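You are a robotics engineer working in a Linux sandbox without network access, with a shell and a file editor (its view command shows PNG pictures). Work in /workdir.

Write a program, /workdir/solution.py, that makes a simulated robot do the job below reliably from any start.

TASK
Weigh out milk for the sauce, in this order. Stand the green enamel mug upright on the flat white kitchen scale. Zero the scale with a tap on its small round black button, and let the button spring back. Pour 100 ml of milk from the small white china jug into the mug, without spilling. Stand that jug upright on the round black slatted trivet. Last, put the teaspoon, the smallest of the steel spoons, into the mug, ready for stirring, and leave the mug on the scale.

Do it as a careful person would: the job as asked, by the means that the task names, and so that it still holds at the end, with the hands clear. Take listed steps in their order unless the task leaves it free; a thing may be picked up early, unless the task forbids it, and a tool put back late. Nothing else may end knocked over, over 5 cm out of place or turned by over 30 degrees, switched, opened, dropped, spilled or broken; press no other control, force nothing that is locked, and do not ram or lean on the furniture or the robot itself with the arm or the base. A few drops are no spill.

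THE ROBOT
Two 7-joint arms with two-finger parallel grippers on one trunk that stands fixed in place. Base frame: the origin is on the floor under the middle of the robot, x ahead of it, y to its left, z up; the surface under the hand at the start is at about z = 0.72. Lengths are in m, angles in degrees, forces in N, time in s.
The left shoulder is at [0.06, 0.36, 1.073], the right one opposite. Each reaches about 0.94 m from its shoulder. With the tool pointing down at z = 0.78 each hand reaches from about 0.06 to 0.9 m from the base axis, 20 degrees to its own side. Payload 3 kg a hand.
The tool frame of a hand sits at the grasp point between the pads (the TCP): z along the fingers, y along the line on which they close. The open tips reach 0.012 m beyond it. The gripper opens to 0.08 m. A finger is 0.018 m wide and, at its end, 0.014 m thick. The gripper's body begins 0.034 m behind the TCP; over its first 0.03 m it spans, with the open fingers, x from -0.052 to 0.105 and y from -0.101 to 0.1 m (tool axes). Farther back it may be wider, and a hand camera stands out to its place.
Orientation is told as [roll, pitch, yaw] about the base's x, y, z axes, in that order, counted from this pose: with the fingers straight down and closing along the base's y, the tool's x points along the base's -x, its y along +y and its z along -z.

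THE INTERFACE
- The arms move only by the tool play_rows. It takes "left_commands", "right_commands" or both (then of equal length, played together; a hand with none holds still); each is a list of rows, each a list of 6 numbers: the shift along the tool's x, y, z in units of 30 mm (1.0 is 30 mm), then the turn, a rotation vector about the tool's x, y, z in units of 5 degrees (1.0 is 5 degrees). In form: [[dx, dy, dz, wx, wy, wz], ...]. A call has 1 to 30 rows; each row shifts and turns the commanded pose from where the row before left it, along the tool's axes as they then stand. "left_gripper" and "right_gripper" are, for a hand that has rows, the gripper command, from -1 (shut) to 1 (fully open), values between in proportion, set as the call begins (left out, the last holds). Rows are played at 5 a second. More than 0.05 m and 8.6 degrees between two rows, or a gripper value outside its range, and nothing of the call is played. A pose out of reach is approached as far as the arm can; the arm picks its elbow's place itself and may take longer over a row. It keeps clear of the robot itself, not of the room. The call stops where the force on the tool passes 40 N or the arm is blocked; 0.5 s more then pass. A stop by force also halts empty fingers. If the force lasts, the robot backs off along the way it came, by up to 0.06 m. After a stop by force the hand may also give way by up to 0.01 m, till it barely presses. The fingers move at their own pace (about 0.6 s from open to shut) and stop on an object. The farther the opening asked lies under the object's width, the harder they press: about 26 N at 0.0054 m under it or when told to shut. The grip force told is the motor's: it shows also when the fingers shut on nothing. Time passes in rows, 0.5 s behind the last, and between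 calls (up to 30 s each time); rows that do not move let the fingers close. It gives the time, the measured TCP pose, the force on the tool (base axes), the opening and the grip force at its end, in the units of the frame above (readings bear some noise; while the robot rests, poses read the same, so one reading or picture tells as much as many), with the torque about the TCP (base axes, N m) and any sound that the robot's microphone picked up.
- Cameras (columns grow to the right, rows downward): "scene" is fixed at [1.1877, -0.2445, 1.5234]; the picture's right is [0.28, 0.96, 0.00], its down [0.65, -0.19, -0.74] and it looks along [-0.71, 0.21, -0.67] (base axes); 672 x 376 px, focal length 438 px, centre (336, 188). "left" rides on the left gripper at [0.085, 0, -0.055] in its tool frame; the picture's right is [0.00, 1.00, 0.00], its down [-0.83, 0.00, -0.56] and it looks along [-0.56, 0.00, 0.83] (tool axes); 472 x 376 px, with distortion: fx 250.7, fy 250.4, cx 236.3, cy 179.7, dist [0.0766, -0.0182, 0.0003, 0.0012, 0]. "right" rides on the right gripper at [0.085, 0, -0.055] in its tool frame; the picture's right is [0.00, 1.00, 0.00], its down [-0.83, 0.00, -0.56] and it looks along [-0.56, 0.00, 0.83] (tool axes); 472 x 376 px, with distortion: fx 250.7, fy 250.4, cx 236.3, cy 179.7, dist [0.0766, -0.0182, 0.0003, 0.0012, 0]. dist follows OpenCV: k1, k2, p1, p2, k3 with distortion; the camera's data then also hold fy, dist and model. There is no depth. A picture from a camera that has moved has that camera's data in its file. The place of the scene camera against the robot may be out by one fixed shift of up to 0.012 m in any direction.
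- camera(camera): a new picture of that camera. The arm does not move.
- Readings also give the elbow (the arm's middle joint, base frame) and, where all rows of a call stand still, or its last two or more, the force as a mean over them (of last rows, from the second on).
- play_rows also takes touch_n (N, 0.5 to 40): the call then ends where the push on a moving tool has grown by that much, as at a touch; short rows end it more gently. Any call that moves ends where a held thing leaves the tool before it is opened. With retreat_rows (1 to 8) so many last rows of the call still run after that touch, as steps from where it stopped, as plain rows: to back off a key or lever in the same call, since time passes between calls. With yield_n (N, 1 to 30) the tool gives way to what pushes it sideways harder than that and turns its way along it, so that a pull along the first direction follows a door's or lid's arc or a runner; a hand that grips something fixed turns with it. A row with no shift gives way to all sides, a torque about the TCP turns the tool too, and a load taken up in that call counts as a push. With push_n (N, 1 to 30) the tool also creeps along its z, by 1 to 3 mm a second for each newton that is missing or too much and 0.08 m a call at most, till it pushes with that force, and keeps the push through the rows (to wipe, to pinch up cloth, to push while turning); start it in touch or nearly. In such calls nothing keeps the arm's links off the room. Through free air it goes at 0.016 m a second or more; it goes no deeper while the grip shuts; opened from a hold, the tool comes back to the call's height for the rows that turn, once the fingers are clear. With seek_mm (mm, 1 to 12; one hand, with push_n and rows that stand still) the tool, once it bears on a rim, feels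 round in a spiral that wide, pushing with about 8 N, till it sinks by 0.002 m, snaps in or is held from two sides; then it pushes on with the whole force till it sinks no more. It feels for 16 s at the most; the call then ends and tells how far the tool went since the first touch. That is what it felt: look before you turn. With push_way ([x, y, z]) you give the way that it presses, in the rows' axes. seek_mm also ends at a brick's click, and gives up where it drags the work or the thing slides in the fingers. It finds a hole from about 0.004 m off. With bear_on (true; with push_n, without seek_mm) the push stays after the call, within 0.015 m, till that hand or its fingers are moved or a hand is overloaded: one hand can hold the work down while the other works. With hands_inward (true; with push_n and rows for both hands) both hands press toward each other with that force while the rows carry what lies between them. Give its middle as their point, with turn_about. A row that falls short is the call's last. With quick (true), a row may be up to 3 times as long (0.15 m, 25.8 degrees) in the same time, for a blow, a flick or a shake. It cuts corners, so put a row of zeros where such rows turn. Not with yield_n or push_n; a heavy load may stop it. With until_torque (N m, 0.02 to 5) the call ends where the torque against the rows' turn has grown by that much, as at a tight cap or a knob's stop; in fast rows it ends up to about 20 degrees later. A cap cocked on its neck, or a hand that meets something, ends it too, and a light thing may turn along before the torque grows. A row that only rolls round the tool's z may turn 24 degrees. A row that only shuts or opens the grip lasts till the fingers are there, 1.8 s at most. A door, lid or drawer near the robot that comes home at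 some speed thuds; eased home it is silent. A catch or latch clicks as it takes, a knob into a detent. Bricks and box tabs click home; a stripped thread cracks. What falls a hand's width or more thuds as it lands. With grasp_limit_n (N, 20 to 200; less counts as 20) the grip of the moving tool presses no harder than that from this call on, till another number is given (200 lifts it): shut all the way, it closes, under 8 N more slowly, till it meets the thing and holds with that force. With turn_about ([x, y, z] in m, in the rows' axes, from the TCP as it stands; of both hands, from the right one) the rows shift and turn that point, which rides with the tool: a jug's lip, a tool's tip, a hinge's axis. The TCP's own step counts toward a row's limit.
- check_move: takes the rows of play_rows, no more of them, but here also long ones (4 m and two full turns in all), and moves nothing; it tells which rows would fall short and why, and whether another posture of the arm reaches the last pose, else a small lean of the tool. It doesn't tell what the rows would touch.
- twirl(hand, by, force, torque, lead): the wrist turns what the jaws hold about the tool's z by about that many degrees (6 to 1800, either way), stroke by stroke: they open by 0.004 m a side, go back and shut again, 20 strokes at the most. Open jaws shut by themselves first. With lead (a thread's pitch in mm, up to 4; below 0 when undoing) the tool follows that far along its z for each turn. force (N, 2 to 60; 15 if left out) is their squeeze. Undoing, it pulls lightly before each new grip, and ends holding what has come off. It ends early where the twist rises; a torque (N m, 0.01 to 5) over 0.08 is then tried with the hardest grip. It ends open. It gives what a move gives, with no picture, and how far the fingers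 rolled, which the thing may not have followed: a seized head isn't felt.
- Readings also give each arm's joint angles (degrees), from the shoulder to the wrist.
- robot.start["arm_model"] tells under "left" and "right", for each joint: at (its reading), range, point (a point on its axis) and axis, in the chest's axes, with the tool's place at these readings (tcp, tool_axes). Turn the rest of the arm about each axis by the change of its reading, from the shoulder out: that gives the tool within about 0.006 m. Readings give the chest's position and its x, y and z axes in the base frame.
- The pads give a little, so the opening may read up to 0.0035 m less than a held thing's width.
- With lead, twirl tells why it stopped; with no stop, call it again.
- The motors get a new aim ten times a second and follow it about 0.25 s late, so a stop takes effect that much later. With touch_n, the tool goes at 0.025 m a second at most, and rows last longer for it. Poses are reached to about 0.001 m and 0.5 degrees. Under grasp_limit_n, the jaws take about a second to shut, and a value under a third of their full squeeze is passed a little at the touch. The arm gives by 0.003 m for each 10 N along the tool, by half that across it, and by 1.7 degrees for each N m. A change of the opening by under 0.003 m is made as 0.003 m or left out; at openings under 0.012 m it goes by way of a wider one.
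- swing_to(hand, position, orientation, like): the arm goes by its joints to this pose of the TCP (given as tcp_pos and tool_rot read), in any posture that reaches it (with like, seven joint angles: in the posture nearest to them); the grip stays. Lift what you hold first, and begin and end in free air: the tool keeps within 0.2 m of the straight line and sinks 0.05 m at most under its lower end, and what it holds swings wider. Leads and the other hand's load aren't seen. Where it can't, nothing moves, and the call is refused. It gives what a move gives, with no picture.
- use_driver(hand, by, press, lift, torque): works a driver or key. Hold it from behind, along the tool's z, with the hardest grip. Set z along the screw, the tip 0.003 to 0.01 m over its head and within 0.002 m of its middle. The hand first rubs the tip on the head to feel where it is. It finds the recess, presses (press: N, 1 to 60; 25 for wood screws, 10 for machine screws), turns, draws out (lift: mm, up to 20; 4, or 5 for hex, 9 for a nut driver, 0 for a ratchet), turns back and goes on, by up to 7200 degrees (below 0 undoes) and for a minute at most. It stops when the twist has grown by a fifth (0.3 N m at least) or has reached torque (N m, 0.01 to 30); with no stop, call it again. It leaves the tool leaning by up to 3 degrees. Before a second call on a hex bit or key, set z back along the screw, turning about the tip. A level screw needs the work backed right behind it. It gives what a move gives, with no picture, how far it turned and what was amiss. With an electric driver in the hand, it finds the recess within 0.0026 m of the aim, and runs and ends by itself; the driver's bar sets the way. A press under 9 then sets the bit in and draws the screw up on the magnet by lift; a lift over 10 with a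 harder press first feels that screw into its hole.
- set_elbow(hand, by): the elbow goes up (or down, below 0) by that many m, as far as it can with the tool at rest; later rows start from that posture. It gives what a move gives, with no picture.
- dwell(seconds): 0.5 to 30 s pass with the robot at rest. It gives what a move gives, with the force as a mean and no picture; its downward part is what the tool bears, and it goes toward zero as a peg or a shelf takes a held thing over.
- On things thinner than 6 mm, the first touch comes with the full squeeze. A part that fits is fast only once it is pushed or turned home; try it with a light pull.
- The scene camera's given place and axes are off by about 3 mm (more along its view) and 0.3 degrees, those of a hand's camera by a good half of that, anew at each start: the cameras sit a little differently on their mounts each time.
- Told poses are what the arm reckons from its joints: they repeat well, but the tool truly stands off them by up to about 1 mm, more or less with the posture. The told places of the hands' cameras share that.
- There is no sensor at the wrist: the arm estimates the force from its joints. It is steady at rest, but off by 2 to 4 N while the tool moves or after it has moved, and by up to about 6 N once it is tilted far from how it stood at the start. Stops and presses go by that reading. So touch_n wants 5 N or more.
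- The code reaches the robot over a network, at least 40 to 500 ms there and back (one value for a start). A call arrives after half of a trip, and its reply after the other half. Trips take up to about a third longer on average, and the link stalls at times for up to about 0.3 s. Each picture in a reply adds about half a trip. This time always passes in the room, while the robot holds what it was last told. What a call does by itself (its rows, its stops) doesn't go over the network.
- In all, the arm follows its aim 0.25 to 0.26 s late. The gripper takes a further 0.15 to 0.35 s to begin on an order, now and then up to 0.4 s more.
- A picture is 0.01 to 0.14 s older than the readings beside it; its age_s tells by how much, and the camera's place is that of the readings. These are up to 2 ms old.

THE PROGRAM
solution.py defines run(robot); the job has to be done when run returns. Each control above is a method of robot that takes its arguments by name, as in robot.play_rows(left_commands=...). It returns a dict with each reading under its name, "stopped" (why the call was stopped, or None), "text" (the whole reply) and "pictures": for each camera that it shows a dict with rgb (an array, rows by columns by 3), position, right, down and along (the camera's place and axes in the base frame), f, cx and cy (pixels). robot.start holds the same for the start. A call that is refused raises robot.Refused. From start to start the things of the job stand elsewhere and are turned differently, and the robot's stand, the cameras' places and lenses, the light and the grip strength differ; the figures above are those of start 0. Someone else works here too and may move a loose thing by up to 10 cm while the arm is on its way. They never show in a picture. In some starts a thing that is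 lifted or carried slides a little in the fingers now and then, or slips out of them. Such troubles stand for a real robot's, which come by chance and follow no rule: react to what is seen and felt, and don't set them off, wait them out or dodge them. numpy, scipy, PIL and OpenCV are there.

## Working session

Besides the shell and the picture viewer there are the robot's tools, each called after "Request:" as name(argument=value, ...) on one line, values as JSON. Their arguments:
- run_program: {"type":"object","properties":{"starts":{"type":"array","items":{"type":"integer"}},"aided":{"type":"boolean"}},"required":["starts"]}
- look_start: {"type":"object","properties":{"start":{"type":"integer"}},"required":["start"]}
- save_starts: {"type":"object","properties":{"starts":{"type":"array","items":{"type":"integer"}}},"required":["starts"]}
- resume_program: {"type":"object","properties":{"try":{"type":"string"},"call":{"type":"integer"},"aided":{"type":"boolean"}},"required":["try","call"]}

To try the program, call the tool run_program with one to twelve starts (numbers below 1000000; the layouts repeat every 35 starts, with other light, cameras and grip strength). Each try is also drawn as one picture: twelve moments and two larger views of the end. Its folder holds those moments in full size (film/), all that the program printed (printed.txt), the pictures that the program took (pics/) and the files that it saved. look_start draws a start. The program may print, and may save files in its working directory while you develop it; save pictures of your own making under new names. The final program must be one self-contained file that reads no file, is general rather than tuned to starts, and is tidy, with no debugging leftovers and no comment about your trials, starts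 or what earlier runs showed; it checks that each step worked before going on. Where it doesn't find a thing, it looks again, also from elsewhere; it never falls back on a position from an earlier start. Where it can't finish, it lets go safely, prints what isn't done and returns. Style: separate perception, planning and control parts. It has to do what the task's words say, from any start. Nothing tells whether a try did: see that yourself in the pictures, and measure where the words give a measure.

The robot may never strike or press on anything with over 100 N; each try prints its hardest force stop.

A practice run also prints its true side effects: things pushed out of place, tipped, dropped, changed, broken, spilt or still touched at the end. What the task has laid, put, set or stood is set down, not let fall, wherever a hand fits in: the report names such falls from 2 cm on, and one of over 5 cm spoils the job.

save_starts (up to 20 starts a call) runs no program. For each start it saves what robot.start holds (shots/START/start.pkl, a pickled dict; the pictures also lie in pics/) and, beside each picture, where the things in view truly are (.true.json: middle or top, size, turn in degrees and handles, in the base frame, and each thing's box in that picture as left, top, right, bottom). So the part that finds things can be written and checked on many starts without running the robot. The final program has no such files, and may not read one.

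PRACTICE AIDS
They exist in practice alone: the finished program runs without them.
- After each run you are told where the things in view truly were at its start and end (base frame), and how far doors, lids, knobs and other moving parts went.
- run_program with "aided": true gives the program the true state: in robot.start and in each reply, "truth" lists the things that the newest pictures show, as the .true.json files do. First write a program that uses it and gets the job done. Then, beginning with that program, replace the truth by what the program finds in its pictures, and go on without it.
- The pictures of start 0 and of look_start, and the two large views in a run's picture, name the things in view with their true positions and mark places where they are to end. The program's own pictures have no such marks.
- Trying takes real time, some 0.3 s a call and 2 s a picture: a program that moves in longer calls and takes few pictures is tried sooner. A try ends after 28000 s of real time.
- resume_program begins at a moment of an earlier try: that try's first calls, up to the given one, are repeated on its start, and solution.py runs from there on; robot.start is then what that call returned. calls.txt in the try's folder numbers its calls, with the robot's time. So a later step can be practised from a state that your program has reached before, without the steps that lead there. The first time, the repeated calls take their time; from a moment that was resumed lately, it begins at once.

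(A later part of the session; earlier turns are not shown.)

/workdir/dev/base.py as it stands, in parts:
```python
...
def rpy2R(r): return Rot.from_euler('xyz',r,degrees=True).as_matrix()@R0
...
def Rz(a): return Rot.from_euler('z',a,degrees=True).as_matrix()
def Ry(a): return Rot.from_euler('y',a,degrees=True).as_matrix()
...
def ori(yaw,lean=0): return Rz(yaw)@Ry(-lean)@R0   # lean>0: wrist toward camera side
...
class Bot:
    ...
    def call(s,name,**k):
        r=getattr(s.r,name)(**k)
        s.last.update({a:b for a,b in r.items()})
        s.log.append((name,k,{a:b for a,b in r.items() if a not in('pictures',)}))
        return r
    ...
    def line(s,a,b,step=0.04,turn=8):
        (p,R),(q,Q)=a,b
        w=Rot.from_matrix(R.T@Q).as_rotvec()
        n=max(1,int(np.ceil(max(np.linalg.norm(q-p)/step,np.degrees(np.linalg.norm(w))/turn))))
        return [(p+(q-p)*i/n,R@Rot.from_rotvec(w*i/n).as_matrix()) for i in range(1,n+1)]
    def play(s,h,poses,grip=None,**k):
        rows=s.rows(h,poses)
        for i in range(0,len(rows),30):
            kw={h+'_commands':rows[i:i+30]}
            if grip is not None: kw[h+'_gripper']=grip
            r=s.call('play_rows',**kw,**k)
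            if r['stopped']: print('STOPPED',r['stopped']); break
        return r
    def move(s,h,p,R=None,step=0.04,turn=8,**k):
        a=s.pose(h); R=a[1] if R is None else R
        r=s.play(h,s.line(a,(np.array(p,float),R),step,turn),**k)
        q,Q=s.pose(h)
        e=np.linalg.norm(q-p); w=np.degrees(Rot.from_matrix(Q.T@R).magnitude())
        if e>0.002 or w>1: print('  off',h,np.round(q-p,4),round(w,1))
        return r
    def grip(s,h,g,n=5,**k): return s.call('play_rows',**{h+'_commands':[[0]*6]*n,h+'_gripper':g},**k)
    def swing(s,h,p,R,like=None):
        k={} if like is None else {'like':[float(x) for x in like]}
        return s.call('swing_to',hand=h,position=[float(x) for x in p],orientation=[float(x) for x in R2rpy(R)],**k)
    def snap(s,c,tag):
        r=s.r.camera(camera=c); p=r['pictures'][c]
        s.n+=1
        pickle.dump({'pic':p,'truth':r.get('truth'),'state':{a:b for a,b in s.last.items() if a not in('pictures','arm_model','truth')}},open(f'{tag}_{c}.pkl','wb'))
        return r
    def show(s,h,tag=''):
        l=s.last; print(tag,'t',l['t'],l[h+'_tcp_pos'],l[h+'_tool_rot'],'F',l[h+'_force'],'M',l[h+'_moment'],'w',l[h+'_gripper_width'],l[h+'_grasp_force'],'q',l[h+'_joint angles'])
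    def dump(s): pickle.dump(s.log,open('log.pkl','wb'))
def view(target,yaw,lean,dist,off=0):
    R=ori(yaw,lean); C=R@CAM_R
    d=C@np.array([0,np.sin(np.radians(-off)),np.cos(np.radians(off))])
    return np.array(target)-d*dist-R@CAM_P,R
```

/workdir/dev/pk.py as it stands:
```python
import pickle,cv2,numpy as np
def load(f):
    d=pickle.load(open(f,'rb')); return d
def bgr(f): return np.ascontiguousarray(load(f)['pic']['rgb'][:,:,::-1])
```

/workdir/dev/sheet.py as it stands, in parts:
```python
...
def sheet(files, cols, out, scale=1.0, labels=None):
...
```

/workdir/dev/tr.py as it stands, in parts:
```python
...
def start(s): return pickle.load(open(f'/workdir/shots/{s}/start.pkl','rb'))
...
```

View /workdir/view/a.png

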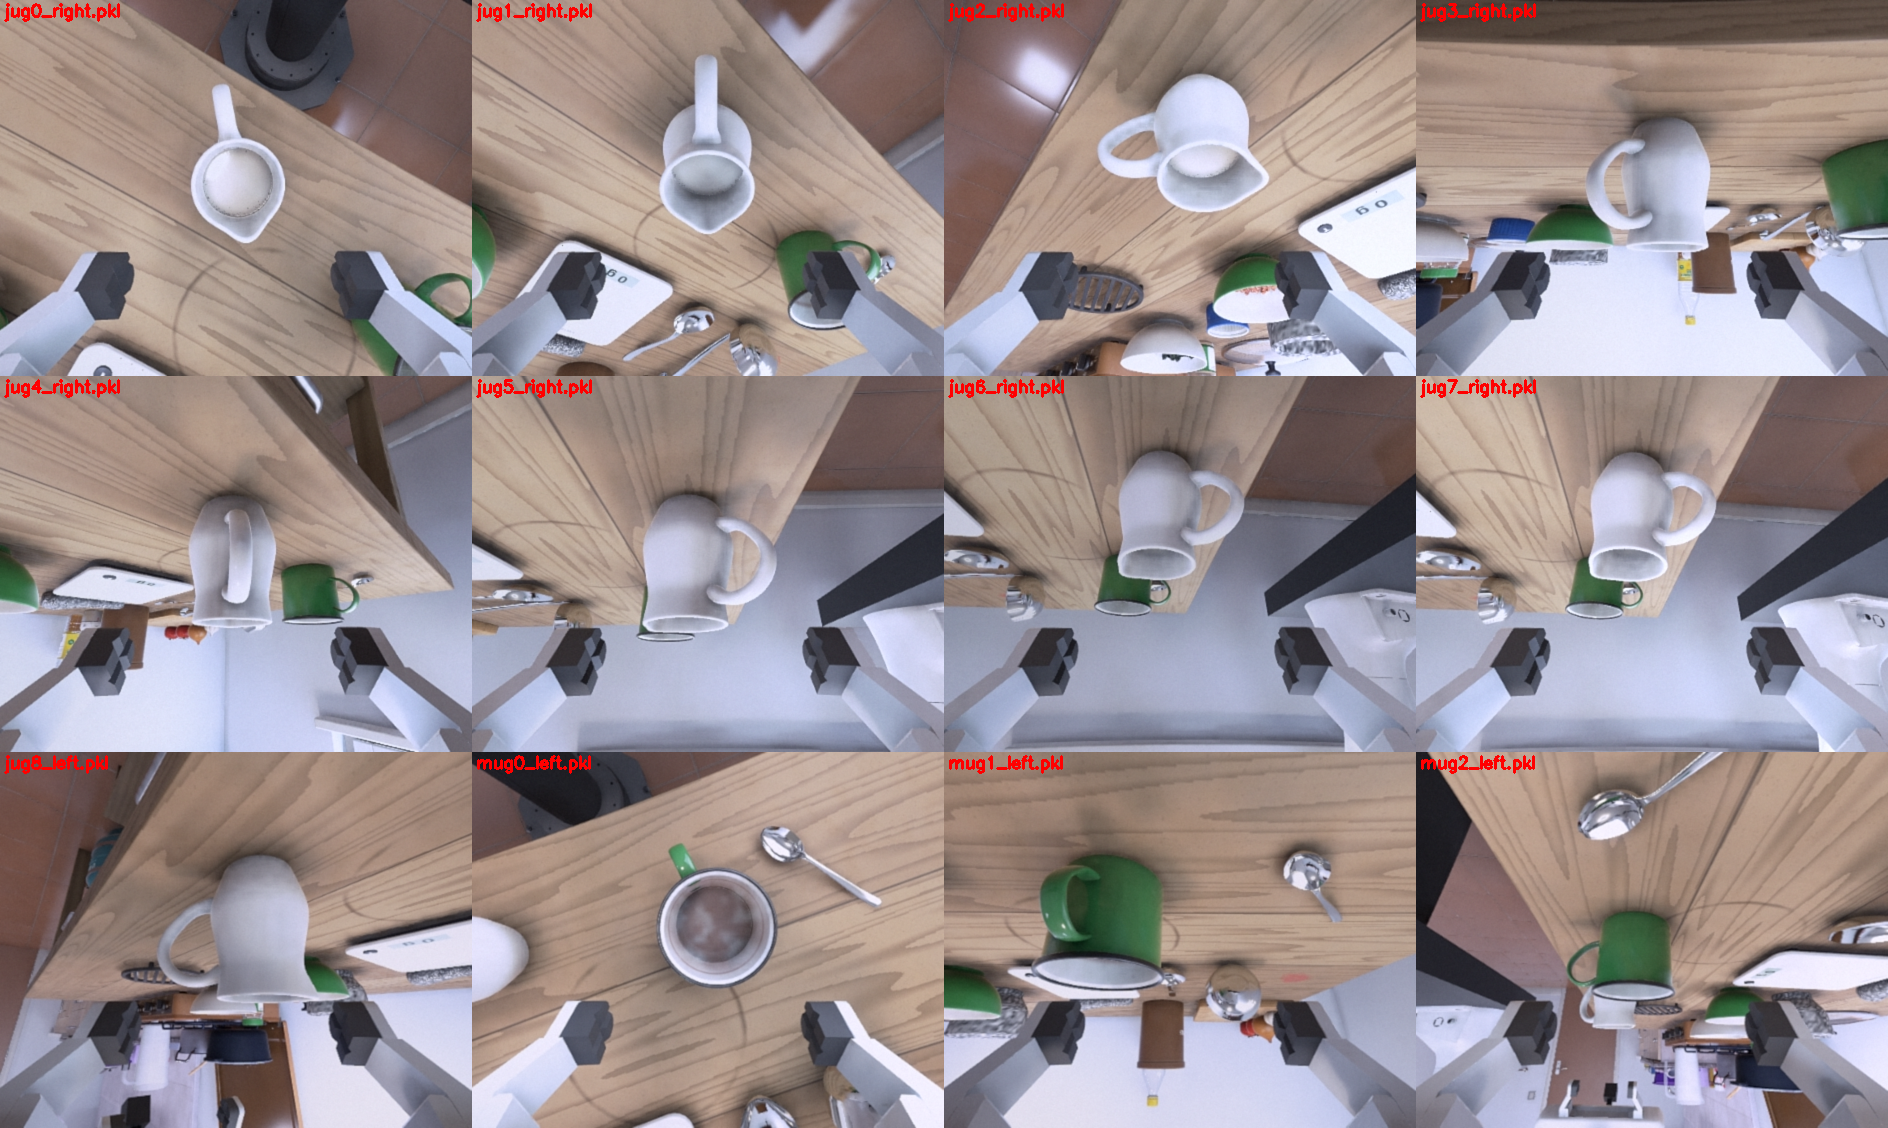

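View /workdir/view/b.png

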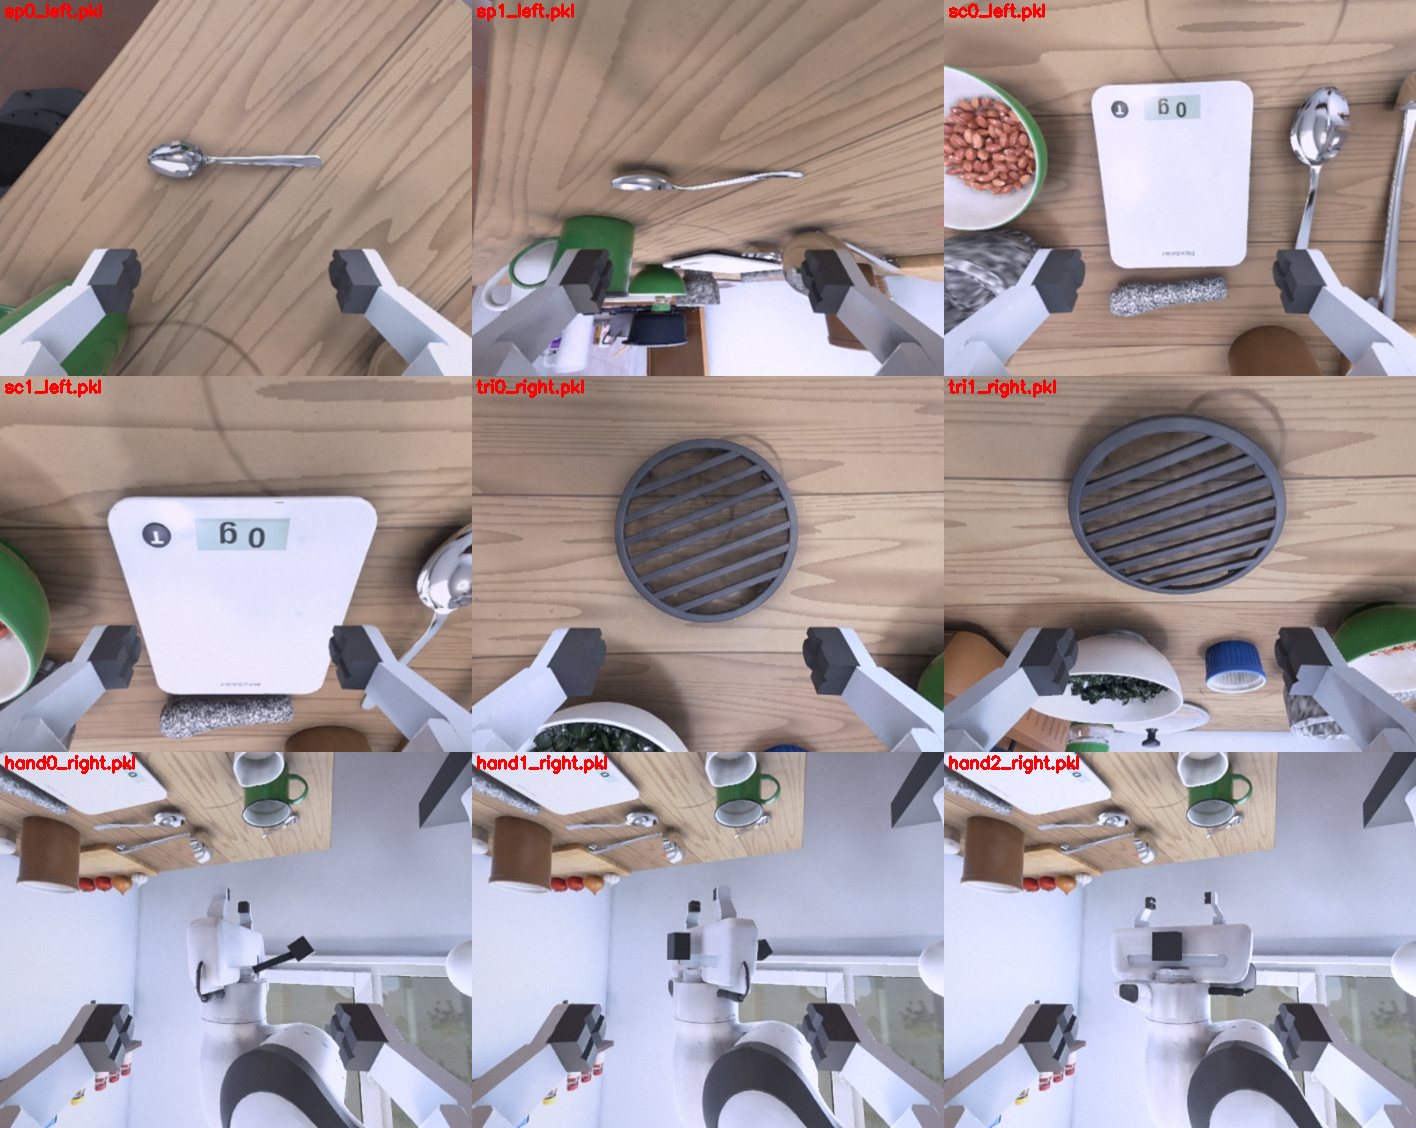

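```bash
cd /workdir; cat >> dev/pk.py <<'E'
class Cam:
    def __init__(s,p):
        s.rgb=np.asarray(p['rgb']); s.o=np.array(p['position'],float); s.R=np.array([p['right'],p['down'],p['along']],float)
        s.f=np.array([p['f'],p.get('fy',p['f'])]); s.c=np.array([p['cx'],p['cy']]); s.d=np.array(p.get('dist',np.zeros(5)),float)
    def proj(s,P):
        Q=(np.asarray(P)-s.o)@s.R.T; x=Q[...,0]/Q[...,2]; y=Q[...,1]/Q[...,2]; r=x*x+y*y; k1,k2,p1,p2,k3=s.d
        g=1+r*(k1+r*(k2+r*k3))
        return np.stack([x*g+2*p1*x*y+p2*(r+2*x*x),y*g+p1*(r+2*y*y)+2*p2*x*y],-1)*s.f+s.c-0.5
    def warp(s,o,u,v,ur,vr,res):
        U,V=np.meshgrid(np.arange(ur[0],ur[1],res),np.arange(vr[1],vr[0],-res))
        P=np.array(o)+U[...,None]*np.array(u)+V[...,None]*np.array(v)
        m=s.proj(P).astype(np.float32)
        return cv2.remap(s.rgb[:,:,::-1],m[...,0],m[...,1],cv2.INTER_CUBIC)
def grid(im,ur,vr,res,st=0.01):
    im=im.copy(); ov=im.copy()
    for u in np.arange(np.ceil(ur[0]/st)*st,ur[1],st):
        x=int(round((u-ur[0])/res)); cv2.line(ov,(x,0),(x,im.shape[0]),(255,0,0),1); cv2.putText(im,str(int(round(u*100))),(x+1,im.shape[0]-3),0,0.35,(0,255,255),1)
    for v in np.arange(np.ceil(vr[0]/st)*st,vr[1],st):
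        y=int(round((vr[1]-v)/res)); cv2.line(ov,(0,y),(im.shape[1],y),(255,0,0),1); cv2.putText(im,str(int(round(v*100))),(1,y-1),0,0.35,(0,255,255),1)
    return cv2.addWeighted(im,0.75,ov,0.25,0)
def dirv(a): return np.array([np.cos(np.radians(a)),np.sin(np.radians(a)),0])
E
python3 - <<'E'
import sys; sys.path.insert(0,'dev')
from pk import *; from sheet import sheet
C=lambda n: Cam(load(f'runs/003_start0/{n}.pkl')['pic'])
Z=np.array([0,0,1.]); res=0.0003
j=np.array([0.439,0.046,0.72])+dirv(40)*0.017
ims=[]
def add(n,o,u,v,ur,vr,res=res): ims.append(grid(C(n).warp(o,u,v,ur,vr,res),ur,vr,res))
add('jug8_left',j,dirv(40),Z,(-0.085,0.055),(-0.015,0.115))
add('jug4_right',j,dirv(130),Z,(-0.07,0.07),(-0.015,0.115))
add('jug0_right',j+Z*0.1,dirv(40),dirv(130),(-0.085,0.055),(-0.065,0.065))
m=np.array([0.46,0.197,0.72])+dirv(7)*0.016
add('mug2_left',m,dirv(7),Z,(-0.085,0.055),(-0.015,0.115))
add('mug0_left',m+Z*0.08,dirv(7),dirv(97),(-0.085,0.055),(-0.065,0.065))
s=np.array([0.486,0.389,0.72])
a=grid(C('sp0_left').warp(s+Z*0.008,dirv(-141),dirv(-51),(-0.08,0.08),(-0.035,0.035),0.00034),(-0.08,0.08),(-0.035,0.035),0.00034)
b=grid(C('sp1_left').warp(s,dirv(-141),Z,(-0.08,0.08),(-0.025,0.045),0.00034),(-0.08,0.08),(-0.025,0.045),0.00034)
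ims.append(np.vstack([a,b]))
sheet(ims,3,'view/a.png')
E
```

```text
(no output)
```

View /workdir/view/a.png

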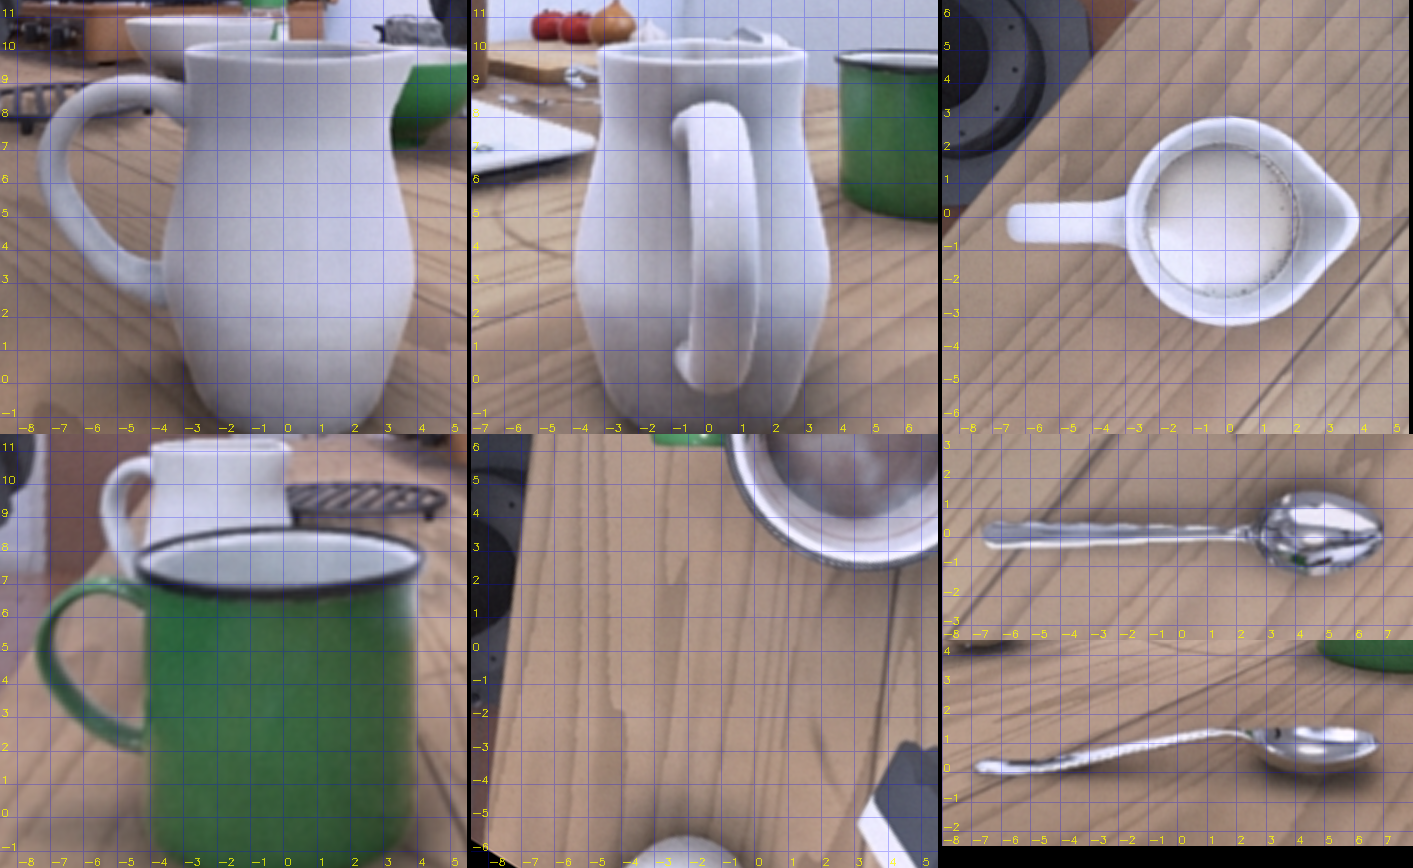

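```bash
cd /workdir; cat > dev/kin.py <<'E'
class Chain:
    def __init__(s,m,chest):
        s.at=np.radians(m['at']); s.lo,s.hi=np.radians(m['range']).T
        s.pt=np.array(m['point'])+chest; a=np.array(m['axis']); s.ax=a/np.linalg.norm(a,axis=1)[:,None]
        s.tcp=np.array(m['tcp'])+chest; s.R=np.array(m['tool_axes']).T
        K=np.array([np.cross(np.eye(3),x) for x in s.ax]); s.K=K; s.K2=K@K
    def fk(s,q):
        q=np.atleast_2d(q); n=len(q); R=np.tile(np.eye(3),(n,1,1)); t=np.zeros((n,3)); P=np.empty((n,7,3)); A=np.empty((n,7,3))
        for i in range(7):
            P[:,i]=R@s.pt[i]+t; A[:,i]=R@s.ax[i]
            d=(q[:,i]-s.at[i])[:,None,None]
            R=R@(np.eye(3)+np.sin(d)*s.K[i]+(1-np.cos(d))*s.K2[i]); t=P[:,i]-R@s.pt[i]
        return R@s.tcp+t,R@s.R,P,A
    def step(s,q,p,R,lam=0.02,w=0.3,push=0.0,W=None):
        x,Q,P,A=s.fk(q)
        J=np.concatenate([np.cross(A,x[:,None]-P),A*w],2).transpose(0,2,1)
        e=np.concatenate([p-x,Rot.from_matrix(R@Q.transpose(0,2,1)).as_rotvec()*w],1)
        W=np.ones(7) if W is None else W
        Ji=(J*W).transpose(0,2,1)@np.linalg.inv((J*W)@J.transpose(0,2,1)+lam**2*np.eye(6))
        z=np.zeros_like(q)+push
        dq=(Ji@(e-(J@z[...,None])[...,0])[...,None])[...,0]+z
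        dq*=np.minimum(1,0.4/np.maximum(np.abs(dq).max(1,keepdims=True),1e-9))
        return np.clip(q+dq,s.lo,s.hi),e
E
python3 - <<'E'
exec(open('dev/base.py').read()); exec(open('dev/kin.py').read())
import sys; sys.path.insert(0,'dev'); from tr import start
np.set_printoptions(precision=1,suppress=True,linewidth=200)
st=start(0); ch={h:Chain(st['arm_model'][h],np.array(st['chest position'])) for h in('left','right')}
log=pickle.load(open('runs/003_start0/log.pkl','rb')); prev=st
for name,k,r in log:
    h='left' if 'left_commands' in k else 'right'; c=ch[h]
    q=np.radians([prev[h+'_joint angles']]); p=np.array(prev[h+'_tcp_pos']); R=rpy2R(prev[h+'_tool_rot'])
    for row in k[h+'_commands']:
        for j in range(4):
            p=p+R@np.array(row[:3])*0.03/4; R=R@Rot.from_rotvec(np.array(row[3:])*5/4,degrees=True).as_matrix()
            for it in range(2): q,e=c.step(q,p[None],R[None],lam=0.005)
    x=c.fk(np.radians(r[h+'_joint angles']))[0][0]
    print(h[0],np.array(r[h+'_joint angles']),np.degrees(q[0])-r[h+'_joint angles'],'fk err',(x-r[h+'_tcp_pos'])*1000, np.array(r[h+'_elbow'])*100, r['stopped'], [kk for kk in r if kk not in st and 'allow' not in kk and kk!='truth'])
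    prev=r
print(log[9][2]['text'][:300]); print(log[9][2]['text'][-500:])
E
```

```text
l [ -3.4 -27.4  -8.8 141.7  -4.3  65.6  -9.5] [ 0.  -0.2  0.2  0.1 -0.1 -0.   0.3] fk err [-0.3  0.4  0. ] [ -1.4  36.8 139.1] None []
r [ 2.9 31.1 -2.8 98.3  1.5 80.6 -0.4] [ 0.3  0.1 -0.4  0.1  0.2 -0.1 -0.3] fk err [0.5 0.2 0.7] [ 29.4 -35.2 130.1] None []
r [  3.6   5.4  -2.8 151.8   1.9  12.6  -0.9] [ 0.2  0.9 -0.2 -0.2 -1.  -0.5  0.9] fk err [ 0.3 -0.5 -0.5] [ 17.1 -35.7 138. ] None []
r [30.2 40.1 17.1 85.4 -2.9 85.2 17.2] [-0.1 -1.2  0.2  2.1  0.3 -1.1  0.2] fk err [ 0.2 -0.2  0.6] [ 27.6 -20.6 126.4] None []
r [ 28.   16.8  18.9 125.5  -8.8  38.8  12.8] [ 0.   0.5 -0.1 -0.1 -0.  -0.3  0.2] fk err [-0.1  0.2  0. ] [ 19.4 -25.8 135.3] None []
r [ 47.2  17.4   3.7 123.4 -16.1  42.5 113.2] [-0.  -0.2  0.   0.1 -0.2 -0.1 -0.1] fk err [ 0.2 -0.4 -0.5] [ 17.4 -22.9 135. ] None []
r [112.8  25.9 -56.1 141.8 -56.3  11.3 117.4] [-52.5 -10.6  52.2  -2.7 -24.6  16.7   1.6] fk err [-0.3 -0.1 -0.3] [  5.4 -16.8 133.7] None []
r [ 55.1  19.4  -7.1 158.6  -0.2 -33.    4.1] [ -70.8    5.2   60.1  -17.6 -137.7   48.2  114.9] fk err [ 0.1  0.3 -0.1] [ 17.3 -21.7 134.4] None []
r [   9.8   31.9   14.5  118.  -132.3  -27.7   69.1] [  9.1  -1.1 -10.6   1.5  10.1  -3.   -8.1] fk err [ 0.4 -0.6  0.2] [ 28.8 -29.9 129.9] None []
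r [  -0.9   32.2   33.6  109.6 -163.3  -32.7   96.9] [ 25.2  15.  -23.4 -30.1  -0.7  -0.3 -23.2] fk err [-0.3  0.8  0.3] [ 28.7 -31.8 130.4] None ['right hand out of reach, approached as far as the arm can']
r [   1.1   31.5   32.3  109.5 -164.   -32.6   98.4] [ 76.9  34.5 -89.4 -62.3  13.   -0.4  20.6] fk err [-0.2 -0.1 -0.3] [ 28.4 -31.2 130.6] None ['right hand out of reach, approached as far as the arm can']
r [   0.5   30.2   32.7  110.2 -163.   -32.8   98.1] [  76.6   59.  -177.2  -34.8   30.3   -0.2   20.9] fk err [-0.3  0.2  0.1] [ 27.9 -31.4 131.1] None ['right hand out of reach, approached as far as the arm can']
l [ -53.   -36.   104.   155.1  131.3   35.  -112.2] [ 211.8    8.5 -226.9   13.3 -116.6  -68.    73.7] fk err [ 0.  -0.1  0.3] [  0.2  15.1 131.7] None []
l [-105.3  -46.7  112.2  114.1   33.6   82.5  -33. ] [ 1.4 -1.5 -1.8  0.9  1.9  0.3 -1.4] fk err [0.  0.3 0.1] [ 20.   13.8 126.7] None []
l [-58.3 -46.6 105.2 161.5 128.6  24.  -67.6] [-1.8  0.2  1.8 -0.8  1.4 -0.2 -1.5] fk err [-0.1  0.2  0. ] [ -0.1  11.  127.4] None []
l [-117.9  -20.4  110.8  146.6   69.6   53.7 -146.4] [ 2.2 -2.6 -1.7 -0.6  2.2  1.9 -0.5] fk err [ 0.3  0.6 -0. ] [ 19.2  27.5 135.9] None []
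l [-99.9 -59.9 108.1 127.3  40.3  64.4 -71.4] [-0.3  0.1  0.3 -0.1 -0.1 -0.2  0.1] fk err [-0.1 -0.3  0.1] [ 18.7   9.2 120.9] None []
l [ -79.9   27.8   63.7  154.9   62.2    4.1 -133.3] [-1.3  3.5  0.5  0.3 -4.4 -3.4  2.6] fk err [-0.4  0.  -0.2] [ 16.4  52.4 133.5] None []
l [-146.9  -74.2  123.    29.2   56.8  106.5    7.3] [ -9.3  -4.   12.9 -14.3  -8.1   3.8   7.2] fk err [ 0.1  0.8 -0. ] [ 36.3  24.5 111.6] None ['left hand out of reach, approached as far as the arm can']
l [-111.   -67.3  117.7   88.5   63.9   65.4   -8. ] [ 0.6 -1.7 -1.4 -0.3  2.2  0.9 -0.5] fk err [-0.1  0.1  0.3] [ 23.8  10.  115.9] None []
l [-64.3 -48.8  86.6 128.4  54.3  67.8  -6.9] [-0.1  0.2  0.1 -0.3 -0.4  0.2  0.4] fk err [-0.4  0.4 -0.3] [  3.3  11.3 128.5] None []
l [-64.6 -49.   86.9 127.8  53.7  68.4  -6.4] [ 0.2  0.2 -0.3  0.3  0.3 -0.2 -0.2] fk err [-0.4 -0.7 -0.1] [  3.4  11.2 128.4] None []
r [-102.7   24.7  114.   139.3 -138.   -31.5   85. ] [ 78.9 -36.8 -91.9   3.9  20.7  -1.5 -16.8] fk err [ 0.1 -0.4  0.1] [ 11.1 -47.6 137.4] None []
l [-63.6 -38.8  88.6 129.2  45.6  61.3 -46.7] [ 0.1 -0.8 -0.2 -0.1  0.7  0.5 -0.2] fk err [-0.3  0.3 -0.1] [  4.6  14.7 132. ] None []
l [-62.7 -28.9  90.  130.3  36.1  55.7 -85.2] [-0.1  0.5  0.2  0.  -0.7 -0.5  0.5] fk err [-0.5 -0.2 -0.1] [  6.3  18.6 135. ] None []
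t: 28.1
left_tcp_pos: [0.45, 0.4498, 1.1]
left_tool_rot: [0.0, 0.0, 0.0]
left_force: [1.7, -0.5, 0.7]
left_moment: [0.06, 0.17, 0.05]
left_gripper_width: 0.08
left_grasp_force: 0.0
left_joint angles: [-3.4, -27.6, -8.6, 141.8, -4.4, 65.5, -9.3]
left_elbow: [-0.0139, 0.368, 1.391]
right_tcp_pos: [0.4
7, -0.21, -0.17]
right_gripper_width: 0.08
right_grasp_force: 0.0
right_joint angles: [-0.9, 32.2, 33.6, 109.6, -163.3, -32.7, 96.9]
right_elbow: [0.287, -0.3182, 1.304]
right hand out of reach, approached as far as the arm can: row 4 (row 4: joint 5, 6 at its end (1 is at the shoulder); short by 0.009 m and 7.0 degrees)
right joints allow a turn about the tool's z of: [20.0, -300.0]
chest position: [-0.0, 0.0, 1.0731]
chest axes: [[1.0, 0.0, 0.0001], [0.0, 1.0, 0.0001], [-0.0001, -0.0001, 1.0]]
```

```bash
cd /workdir; cat >> dev/kin.py <<'E'
    def postures(s,p,R,n=60,seed=0):
        g=np.random.default_rng(seed); q=g.uniform(s.lo,s.hi,(n,7))*0.6; q[:,3]=g.uniform(1,2.5,n); q[:,5]=g.uniform(0,1.5,n); q[:,4]=g.uniform(-2.5,2.5,n)
        for i in range(40): q,e=s.step(q,p[None],R[None])
        return q[np.abs(e).max(1)<1e-3]
    def follow(s,q,poses):
        out=[q]; err=np.zeros(len(q))
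        for p,R in poses:
            for i in range(3): q,e=s.step(q,p[None],R[None],lam=0.005)
            out.append(q); err=np.maximum(err,np.abs(e).max(1))
        return np.stack(out,1),err
    def best(s,poses,qnow=None):
        q=s.postures(*poses[0],n=150)
        if not len(q): return None,-999
        Q,err=s.follow(q,poses[1:]); lo=s.lo.copy(); lo[3]=np.radians(25)
        m=np.degrees(np.minimum(Q-lo,s.hi-Q).min((1,2)))
        P=s.fk(Q.reshape(-1,7))[2].reshape(len(q),-1,7,3)
        sc=np.minimum(m,20)+30*P[:,:,3,2].min(1)-40-1000*np.maximum(0,0.9-P[:,:,4,2].min(1))-1000*(err>2e-3)
        if qnow is not None: sc-=np.degrees(np.abs(q-qnow).max(1))*0.05
        i=np.argmax(sc); print('posture',np.degrees(q[i]).round(),'margin',m[i].round(),'score',sc[i].round(),'err',err[i].round(4))
        return np.degrees(q[i]),sc[i]
Z=np.array([0,0,1.])
def chainp(b,ws,step=0.04,turn=8):
    out=[ws[0]]
    for a,c in zip(ws,ws[1:]): out+=b.line(a,c,step,turn)
    return out
def tr(r,n):
    return {t['name']:t for t in r['truth']}.get(n)
def setup(robot):
    b=Bot(robot); st=robot.start
    b.ch={h:Chain(st['arm_model'][h],np.array(st['chest position'])) for h in('left','right')}
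    return b
def enter(b,h,ws):
    q,sc=b.ch[h].best(chainp(b,ws),np.radians(b.last[h+'_joint angles']))
    b.swing(h,*ws[0],like=q); b.show(h,'swung')
E
cat > dev/e2.py <<'E'
def jugpose(spout,az,tilt,lean,gz):
    J=Rz(az)@Ry(tilt); o=spout-J@np.array([0.04,0,0.1])
    return o+J@np.array([0,0,gz]), J@ori(0,lean)
def run(robot):
    b=setup(robot); T=lambda n: tr(robot.start,n)
    pan=np.array(T('kitchen scale pan')['top']); btn=np.array(T('kitchen scale tare button')['centre'])
    disp=np.array([btn[0],pan[1],0.738])
    b.move('right',[0.45,-0.42,1.05])
    def mugax(r):
        m=tr(r,'enamel mug'); c=np.array(m['centre'])-0.016*dirv(m['yaw']); c[2]=0.72; return c
    c=mugax(robot.start); yaw=-20; lean=0
    g=lambda c,z: (c+0.04*dirv(yaw-90)+Z*(0.064+z),ori(yaw,lean))
    dst=pan+[-0.01,-0.01,0]
    enter(b,'left',[g(c,0.12),g(c,0),g(c,0.06),g(dst,0.04),g(dst,0),g(dst,0.06)])
    b.move('left',*g(c,0.05),grip=0.0); c=mugax(b.snap('left','m0')); b.move('left',*g(c,0.05)); c=mugax(b.snap('left','m0'))
    b.move('left',*g(c,0),step=0.02); b.grip('left',-1,7); b.show('left','grip'); b.snap('left','m1')
    b.move('left',*g(c,0.06),step=0.015); b.call('dwell',seconds=1); b.show('left','lift'); r=b.snap('left','m2'); print(tr(r,'enamel mug'))
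    b.move('left',*g(dst,0.04),step=0.03); r=b.snap('left','m3'); print(tr(r,'enamel mug'))
    b.move('left',*g(dst,0.006),step=0.015); b.show('left','above')
    r=b.move('left',*g(dst,-0.005),step=0.002,touch_n=6); b.show('left','down'); print(r['stopped']); r=b.snap('left','m4'); print(tr(r,'enamel mug'))
    b.grip('left',-0.2); b.move('left',*g(dst,0.07),step=0.02); r=b.snap('left','m5'); print(tr(r,'enamel mug')); mug=mugax(r)+Z*0.018
    R=ori(0,5)
    b.move('left',btn+[0,0,0.15],R,grip=-1); b.move('left',btn+[0,0,0.025],R,step=0.02); b.snap('left','b0'); b.show('left','overbtn')
    r=b.move('left',btn+[0,0,0.005],R,step=0.002,touch_n=7); b.show('left','pressed'); print(r['stopped']); r=b.snap('left','b1'); print(tr(r,'kitchen scale tare button'))
    b.move('left',btn+[0,0,0.05],R,step=0.02);  b.snap('left','b2'); b.move('left',btn+[-0.03,0.05,0.17],R)
    b.move('left',*view(disp,-20,-10,0.27,22)); b.snap('left','b3'); b.show('left','watch')
    def jugax(r):
        m=tr(r,'milk jug'); c=np.array(m['centre'])-0.0175*dirv(m['yaw']); c[2]=0.72; return c,m['yaw']+180
    c,az=jugax(robot.start); L=15; gz=0.085; paz=115
    up=lambda c,az,z: (c+Z*(gz+z),ori(az,L))
    lip=lambda t: mug+Z*(0.08+np.interp(t,[0,25,40,50,75],[0.07,0.045,0.028,0.02,0.012]))-dirv(paz)*np.interp(t,[0,25,40,75],[0.06,0.035,0.02,0.016])
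    pp=lambda t: jugpose(lip(t),paz,t,L,gz)
    enter(b,'right',[up(c,az,0.12),up(c,az,0),up(c,az,0.1),pp(0),pp(40),pp(80)])
    b.move('right',*up(c,az,0.05)); c,az=jugax(b.snap('right','j0')); b.move('right',*up(c,az,0.05)); c,az=jugax(b.snap('right','j0'))
    b.move('right',*up(c,az,0),step=0.015); b.grip('right',-1,7); b.show('right','grip'); b.snap('right','j1')
    b.move('right',*up(c,az,0.1),step=0.012); b.call('dwell',seconds=1); b.show('right','lift'); r=b.snap('right','j2'); print(tr(r,'milk jug'))
    b.move('right',*pp(0),step=0.015,turn=5); b.show('right','pp0'); r=b.snap('right','j3'); print(tr(r,'milk jug'))
    t0=0
    for t in [20,30,35,40,44,48,52,56,60,64,68,72]:
        b.play('right',[pp(x) for x in np.arange(t0+1,t+0.1,1)]); t0=t; b.call('dwell',seconds=1.0)
        r=b.snap('left',f'p{t}'); m=tr(r,'milk jug'); print(t,b.last['t'],m and m['tilt'],b.last['right_gripper_width'],b.last['right_force'],b.last['right_moment'],{k:v for k,v in tr(r,'enamel mug').items() if k not in('name','size','handles','box')})
        if t in(44,60,72): b.snap('right',f'p{t}'); b.snap('scene',f'p{t}')
    b.play('right',[pp(x) for x in np.arange(t0-4,-0.1,-4)]); b.snap('left','q0'); r=b.snap('right','q0'); print(tr(r,'milk jug'))
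    b.dump()
E
cat dev/base.py dev/kin.py dev/e2.py > solution.py
```

```text
(no output)
```

Request:
run_program(starts=[9], aided=true)

```text
start 9: the program crashed; ended at 75 s after 47 calls; force stops 0; side effects: milk jug is still touched; picture: runs/004_start9/film.png
truly, at the start (base frame, m): enamel mug middle [0.426, -0.059, 0.76], turned 77.0 degrees; kitchen scale pan top [0.743, 0.045, 0.738], turned -90.0 degrees; kitchen scale tare button middle [0.639, -0.01, 0.739], slid to -0.0 (shut 0.0, open 0.002); milk jug middle [0.462, -0.18, 0.77], turned 180.0 degrees; trivet top [0.391, -0.339, 0.738], turned -84.0 degrees; teaspoon middle [0.38, 0.344, 0.727], turned 127.0 degrees; ladle middle [0.76, 0.3, 0.764], turned 180.0 degrees; serving spoon middle [0.76, 0.2, 0.731], turned 180.0 degrees; kitchen scale middle [0.725, 0.045, 0.729], turned -90.0 degrees; groundnut bowl middle [0.675, -0.15, 0.754], turned 180.0 degrees; salt dish middle [0.785, -0.32, 0.743], turned 180.0 degrees
truly, at the end (base frame, m): enamel mug middle [0.736, 0.048, 0.778], turned 77.0 degrees; kitchen scale pan top [0.743, 0.045, 0.738], turned -90.0 degrees; kitchen scale tare button middle [0.639, -0.01, 0.739], slid to -0.0 (shut 0.0, open 0.002); milk jug middle [0.762, -0.082, 0.84], turned -73.0 degrees; trivet top [0.391, -0.339, 0.738], turned -84.0 degrees; teaspoon middle [0.38, 0.344, 0.727], turned 127.0 degrees; mortar middle [0.825, -0.175, 0.765], turned 180.0 degrees; groundnut bowl middle [0.675, -0.15, 0.754], turned 180.0 degrees; kitchen scale middle [0.725, 0.045, 0.729], turned -90.0 degrees; pestle middle [0.875, 0.03, 0.739], turned -85.0 degrees; serving spoon middle [0.76, 0.2, 0.731], turned 180.0 degrees; salt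 dish middle [0.785, -0.32, 0.743], turned 180.0 degrees; ladle middle [0.76, 0.3, 0.764], turned 180.0 degrees; utensil crock middle [1.0, 0.17, 0.8], turned 180.0 degrees; dial middle [1.13, 0.13, 0.768], turned to 0.0 degrees (shut 0.0, open 355.0); kitchen timer middle [1.13, 0.13, 0.737], turned -90.0 degrees
truly, parts that move: kitchen scale tare button slides from 0 (shut) to 2 (open) mm: -0 at the start, -0 to -0 on the way, -0 at the end; dial turns from 0 (shut) to 355 (open) degrees: 0 at the start, 0 to 0 on the way, 0 at the end
; the commanded pose now lies on the row's line, as far along as the tool got
{'name': 'kitchen scale tare button', 'centre': [0.639, -0.01, 0.739], 'handles': [[0.639, -0.01, 0.741]], 'moves': 'slides', 'axis': [0.0, 0.0, -1.0], 'now': -0.0, 'shut_open': [0.0, 0.002]}
watch t 46.1 [0.6992, 0.0233, 0.9391] [0.2, 10.3, -20.3] F [-1.2, -1.3, 0.6] M [0.1, -0.1, -0.14] w 0.0 15.1 q [23.6, 46.9, 6.1, 65.9, -3.3, 77.7, 8.9]
posture [ 20.  -5.   2. 154. -18.  18.  39.] margin 4.0 score -1006.0 err 0.0082
swung t 49.1 [0.4792, -0.1802, 0.9248] [-0.1, -14.9, 0.0] F [2.2, -0.9, -1.3] M [0.2, 0.16, 0.06] w 0.0799 0.1 q [18.0, -4.6, 4.6, 153.8, -17.9, 17.9, 39.1]
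grip t 57.6 [0.4791, -0.1801, 0.8048] [0.0, -15.3, 0.2] F [2.3, -0.3, 1.5] M [0.05, 0.37, 0.2] w 0.061 21.4 q [28.8, 18.5, -13.0, 147.2, -57.1, 0.3, 73.8]
lift t 62.8 [0.4803, -0.18, 0.9047] [0.1, -14.9, -0.1] F [1.5, -0.5, -4.4] M [0.19, 0.09, 0.2] w 0.061 20.8 q [16.4, -1.1, 5.3, 153.6, -21.6, 14.6, 42.1]
{'name': 'milk jug', 'centre': [0.463, -0.18, 0.87], 'size': [0.115, 0.075, 0.1], 'yaw': 180.0, 'tilt': 0, 'foot_top_z': [0.82, 0.92], 'handles': [[0.409, -0.18, 0.884]]}
  off right [-0.0188 -0.007   0.0018] 7.4
pp0 t 70.4 [0.7559, -0.0652, 0.8748] [-0.2, -15.2, 107.7] F [0.2, 3.0, -4.0] M [-0.42, 0.05, 0.15] w 0.061 21.5 q [-17.2, 71.5, 63.6, 69.6, -47.7, 67.2, -68.7]
{'name': 'milk jug', 'centre': [0.762, -0.082, 0.84], 'size': [0.115, 0.075, 0.1], 'yaw': -73.0, 'tilt': 1, 'foot_top_z': [0.788, 0.891], 'handles': [[0.778, -0.133, 0.852]]}
20 74.0 1 0.061 [0.0, 2.3, -4.8] [-0.34, 0.05, 0.13] {'centre': [0.736, 0.048, 0.778], 'yaw': 77.0, 'tilt': 0, 'foot_top_z': [0.738, 0.818]}
Traceback (most recent call last):
  File "solution.py", line 159, in run
    b.play('right',[pp(x) for x in np.arange(t0+1,t+0.1,1)]); t0=t; b.call('dwell',seconds=1.0)
    ~~~~~~^^^^^^^^^^^^^^^^^^^^^^^^^^^^^^^^^^^^^^^^^^^^^^^^^^
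  File "solution.py", line 37, in play
    r=s.call('play_rows',**kw,**k)
  File "solution.py", line 18, in call
    r=getattr(s.r,name)(**k)
Refused: row 1 steps farther than a row can; nothing moved
```

```bash
cd /workdir; head -22 runs/004_start9/printed.txt | cut -c1-330; cat runs/004_start9/calls.txt | tr '\n' ';'; python3 - <<'E'
import sys; sys.path.insert(0,'dev')
from pk import *; from sheet import sheet; import glob,os
fs=[f'runs/004_start9/{n}.pkl' for n in 'm1_left m4_left b0_left b1_left b2_left b3_left j0_right j1_right j3_right'.split()]
sheet([bgr(f) for f in fs],3,'view/a.png',labels=[os.path.basename(f) for f in fs])
E
```

```text
posture [ 43.  20.  11. 119.  -6.  42.  37.] margin 42.0 score 14.0 err 0.0
swung t 4.7 [0.409, -0.1115, 0.9043] [-0.1, 0.1, -19.8] F [-1.1, -0.5, -1.0] M [0.06, -0.3, 0.0] w 0.0799 0.0 q [42.1, 19.7, 11.6, 119.1, -5.7, 41.7, 37.5]
grip t 14.4 [0.4084, -0.112, 0.7844] [0.0, -0.2, -20.3] F [0.8, 0.0, 1.2] M [0.16, -0.05, 0.04] w 0.0043 21.3 q [44.4, 34.1, 8.6, 118.0, -10.3, 28.5, 40.3]
lift t 18.8 [0.4088, -0.1124, 0.8437] [-0.2, -0.1, -19.9] F [0.4, -1.2, -1.4] M [-0.01, 0.12, 0.09] w 0.0042 21.6 q [43.0, 26.6, 10.5, 119.3, -8.1, 34.5, 39.1]
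{'name': 'enamel mug', 'centre': [0.425, -0.062, 0.819], 'size': [0.118, 0.086, 0.08], 'yaw': 77.0, 'tilt': 1, 'foot_top_z': [0.778, 0.86], 'handles': [[0.438, -0.006, 0.829]]}
{'name': 'enamel mug', 'centre': [0.735, 0.048, 0.818], 'size': [0.118, 0.086, 0.08], 'yaw': 77.0, 'tilt': 0, 'foot_top_z': [0.777, 0.858], 'handles': [[0.748, 0.103, 0.828]]}
above t 25.0 [0.7198, -0.0022, 0.8081] [0.4, 0.1, -19.9] F [-0.2, -0.8, -0.8] M [-0.02, -0.15, -0.01] w 0.0042 20.4 q [24.9, 56.5, 5.7, 70.6, -6.4, 53.5, 12.0]
STOPPED stopped in row 6 (left hand): the force on the tool changed by as much as was asked; the commanded pose now lies on the row's line, as far along as the tool got
  off left [ 0.0007 -0.0001  0.005 ] 0.3
down t 27.3 [0.72, -0.0027, 0.802] [0.3, -0.1, -20.1] F [-1.6, -0.7, 0.5] M [0.04, -0.2, 0.04] w 0.0042 21.3 q [24.9, 57.1, 5.7, 70.4, -6.4, 52.7, 11.8]
stopped in row 6 (left hand): the force on the tool changed by as much as was asked; the commanded pose now lies on the row's line, as far along as the tool got
{'name': 'enamel mug', 'centre': [0.737, 0.048, 0.778], 'size': [0.118, 0.086, 0.08], 'yaw': 77.0, 'tilt': 0, 'foot_top_z': [0.738, 0.818], 'handles': [[0.749, 0.103, 0.789]]}
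{'name': 'enamel mug', 'centre': [0.736, 0.048, 0.778], 'size': [0.118, 0.086, 0.08], 'yaw': 77.0, 'tilt': 0, 'foot_top_z': [0.738, 0.818], 'handles': [[0.749, 0.103, 0.789]]}
overbtn t 36.5 [0.6391, -0.0112, 0.7652] [0.2, -4.7, -0.1] F [-0.9, -1.2, 0.7] M [0.1, -0.07, -0.06] w 0.0 15.1 q [31.8, 47.9, 1.2, 95.2, -6.5, 33.2, 37.8]
STOPPED stopped in row 9 (left hand): the force on the tool changed by as much as was asked; the commanded pose now lies on the row's line, as far along as the tool got
  off left [-0.0001 -0.0005  0.0097] 0.7
pressed t 40.0 [0.6389, -0.0105, 0.7537] [-0.6, -5.3, -0.2] F [0.6, -0.2, 1.2] M [-0.07, -0.01, 0.03] w 0.0 15.9 q [31.6, 49.1, 1.3, 95.4, -6.4, 30.9, 37.6]
stopped in row 9 (left hand): the force on the tool changed by as much as was asked; the commanded pose now lies on the row's line, as far along as the tool got
{'name': 'kitchen scale tare button', 'centre': [0.639, -0.01, 0.739], 'handles': [[0.639, -0.01, 0.741]], 'moves': 'slides', 'axis': [0.0, 0.0, -1.0], 'now': -0.0, 'shut_open': [0.0, 0.002]}
watch t 46.1 [0.6992, 0.0233, 0.9391] [0.2, 10.3, -20.3] F [-1.2, -1.3, 0.6] M [0.1, -0.1, -0.14] w 0.0 15.1 q [23.6, 46.9, 6.1, 65.9, -3.3, 77.7, 8.9]
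posture [ 20.  -5.   2. 154. -18.  18.  39.] margin 4.0 score -1006.0 err 0.0082
swung t 49.1 [0.4792, -0.1802, 0.9248] [-0.1, -14.9, 0.0] F [2.2, -0.9, -1.3] M [0.2, 0.16, 0.06] w 0.0799 0.1 q [18.0, -4.6, 4.6, 153.8, -17.9, 17.9, 39.1]
1 1.9 s play_rows;2 4.7 s swing_to;3 7.2 s play_rows;4 7.7 s camera;5 9.0 s play_rows;6 9.5 s camera;7 11.3 s play_rows;8 14.4 s play_rows;9 14.8 s camera;10 16.8 s play_rows;11 18.8 s dwell;12 19.3 s camera;13 22.6 s play_rows;14 23.0 s camera;15 25.0 s play_rows;16 27.3 s play_rows;17 27.8 s camera;18 30.3 s play_rows;19 32.0 s play_rows;20 32.5 s camera;21 34.2 s play_rows;22 36.5 s play_rows;23 37.0 s camera;24 40.0 s play_rows;25 40.4 s camera;26 41.9 s play_rows;27 42.4 s camera;28 44.4 s play_rows;29 46.1 s play_rows;30 46.5 s camera;31 49.1 s swing_to;32 50.6 s play_rows;33 51.1 s camera;34 52.4 s play_rows;35 52.8 s camera;36 54.7 s play_rows;37 57.6 s play_rows;38 58.0 s camera;39 60.9 s play_rows;40 62.8 s dwell;41 63.3 s camera;42 70.4 s play_rows;43 70.8 s camera;44 72.1 s play_rows;45 74.0 s dwell;46 74.4 s camera;
```

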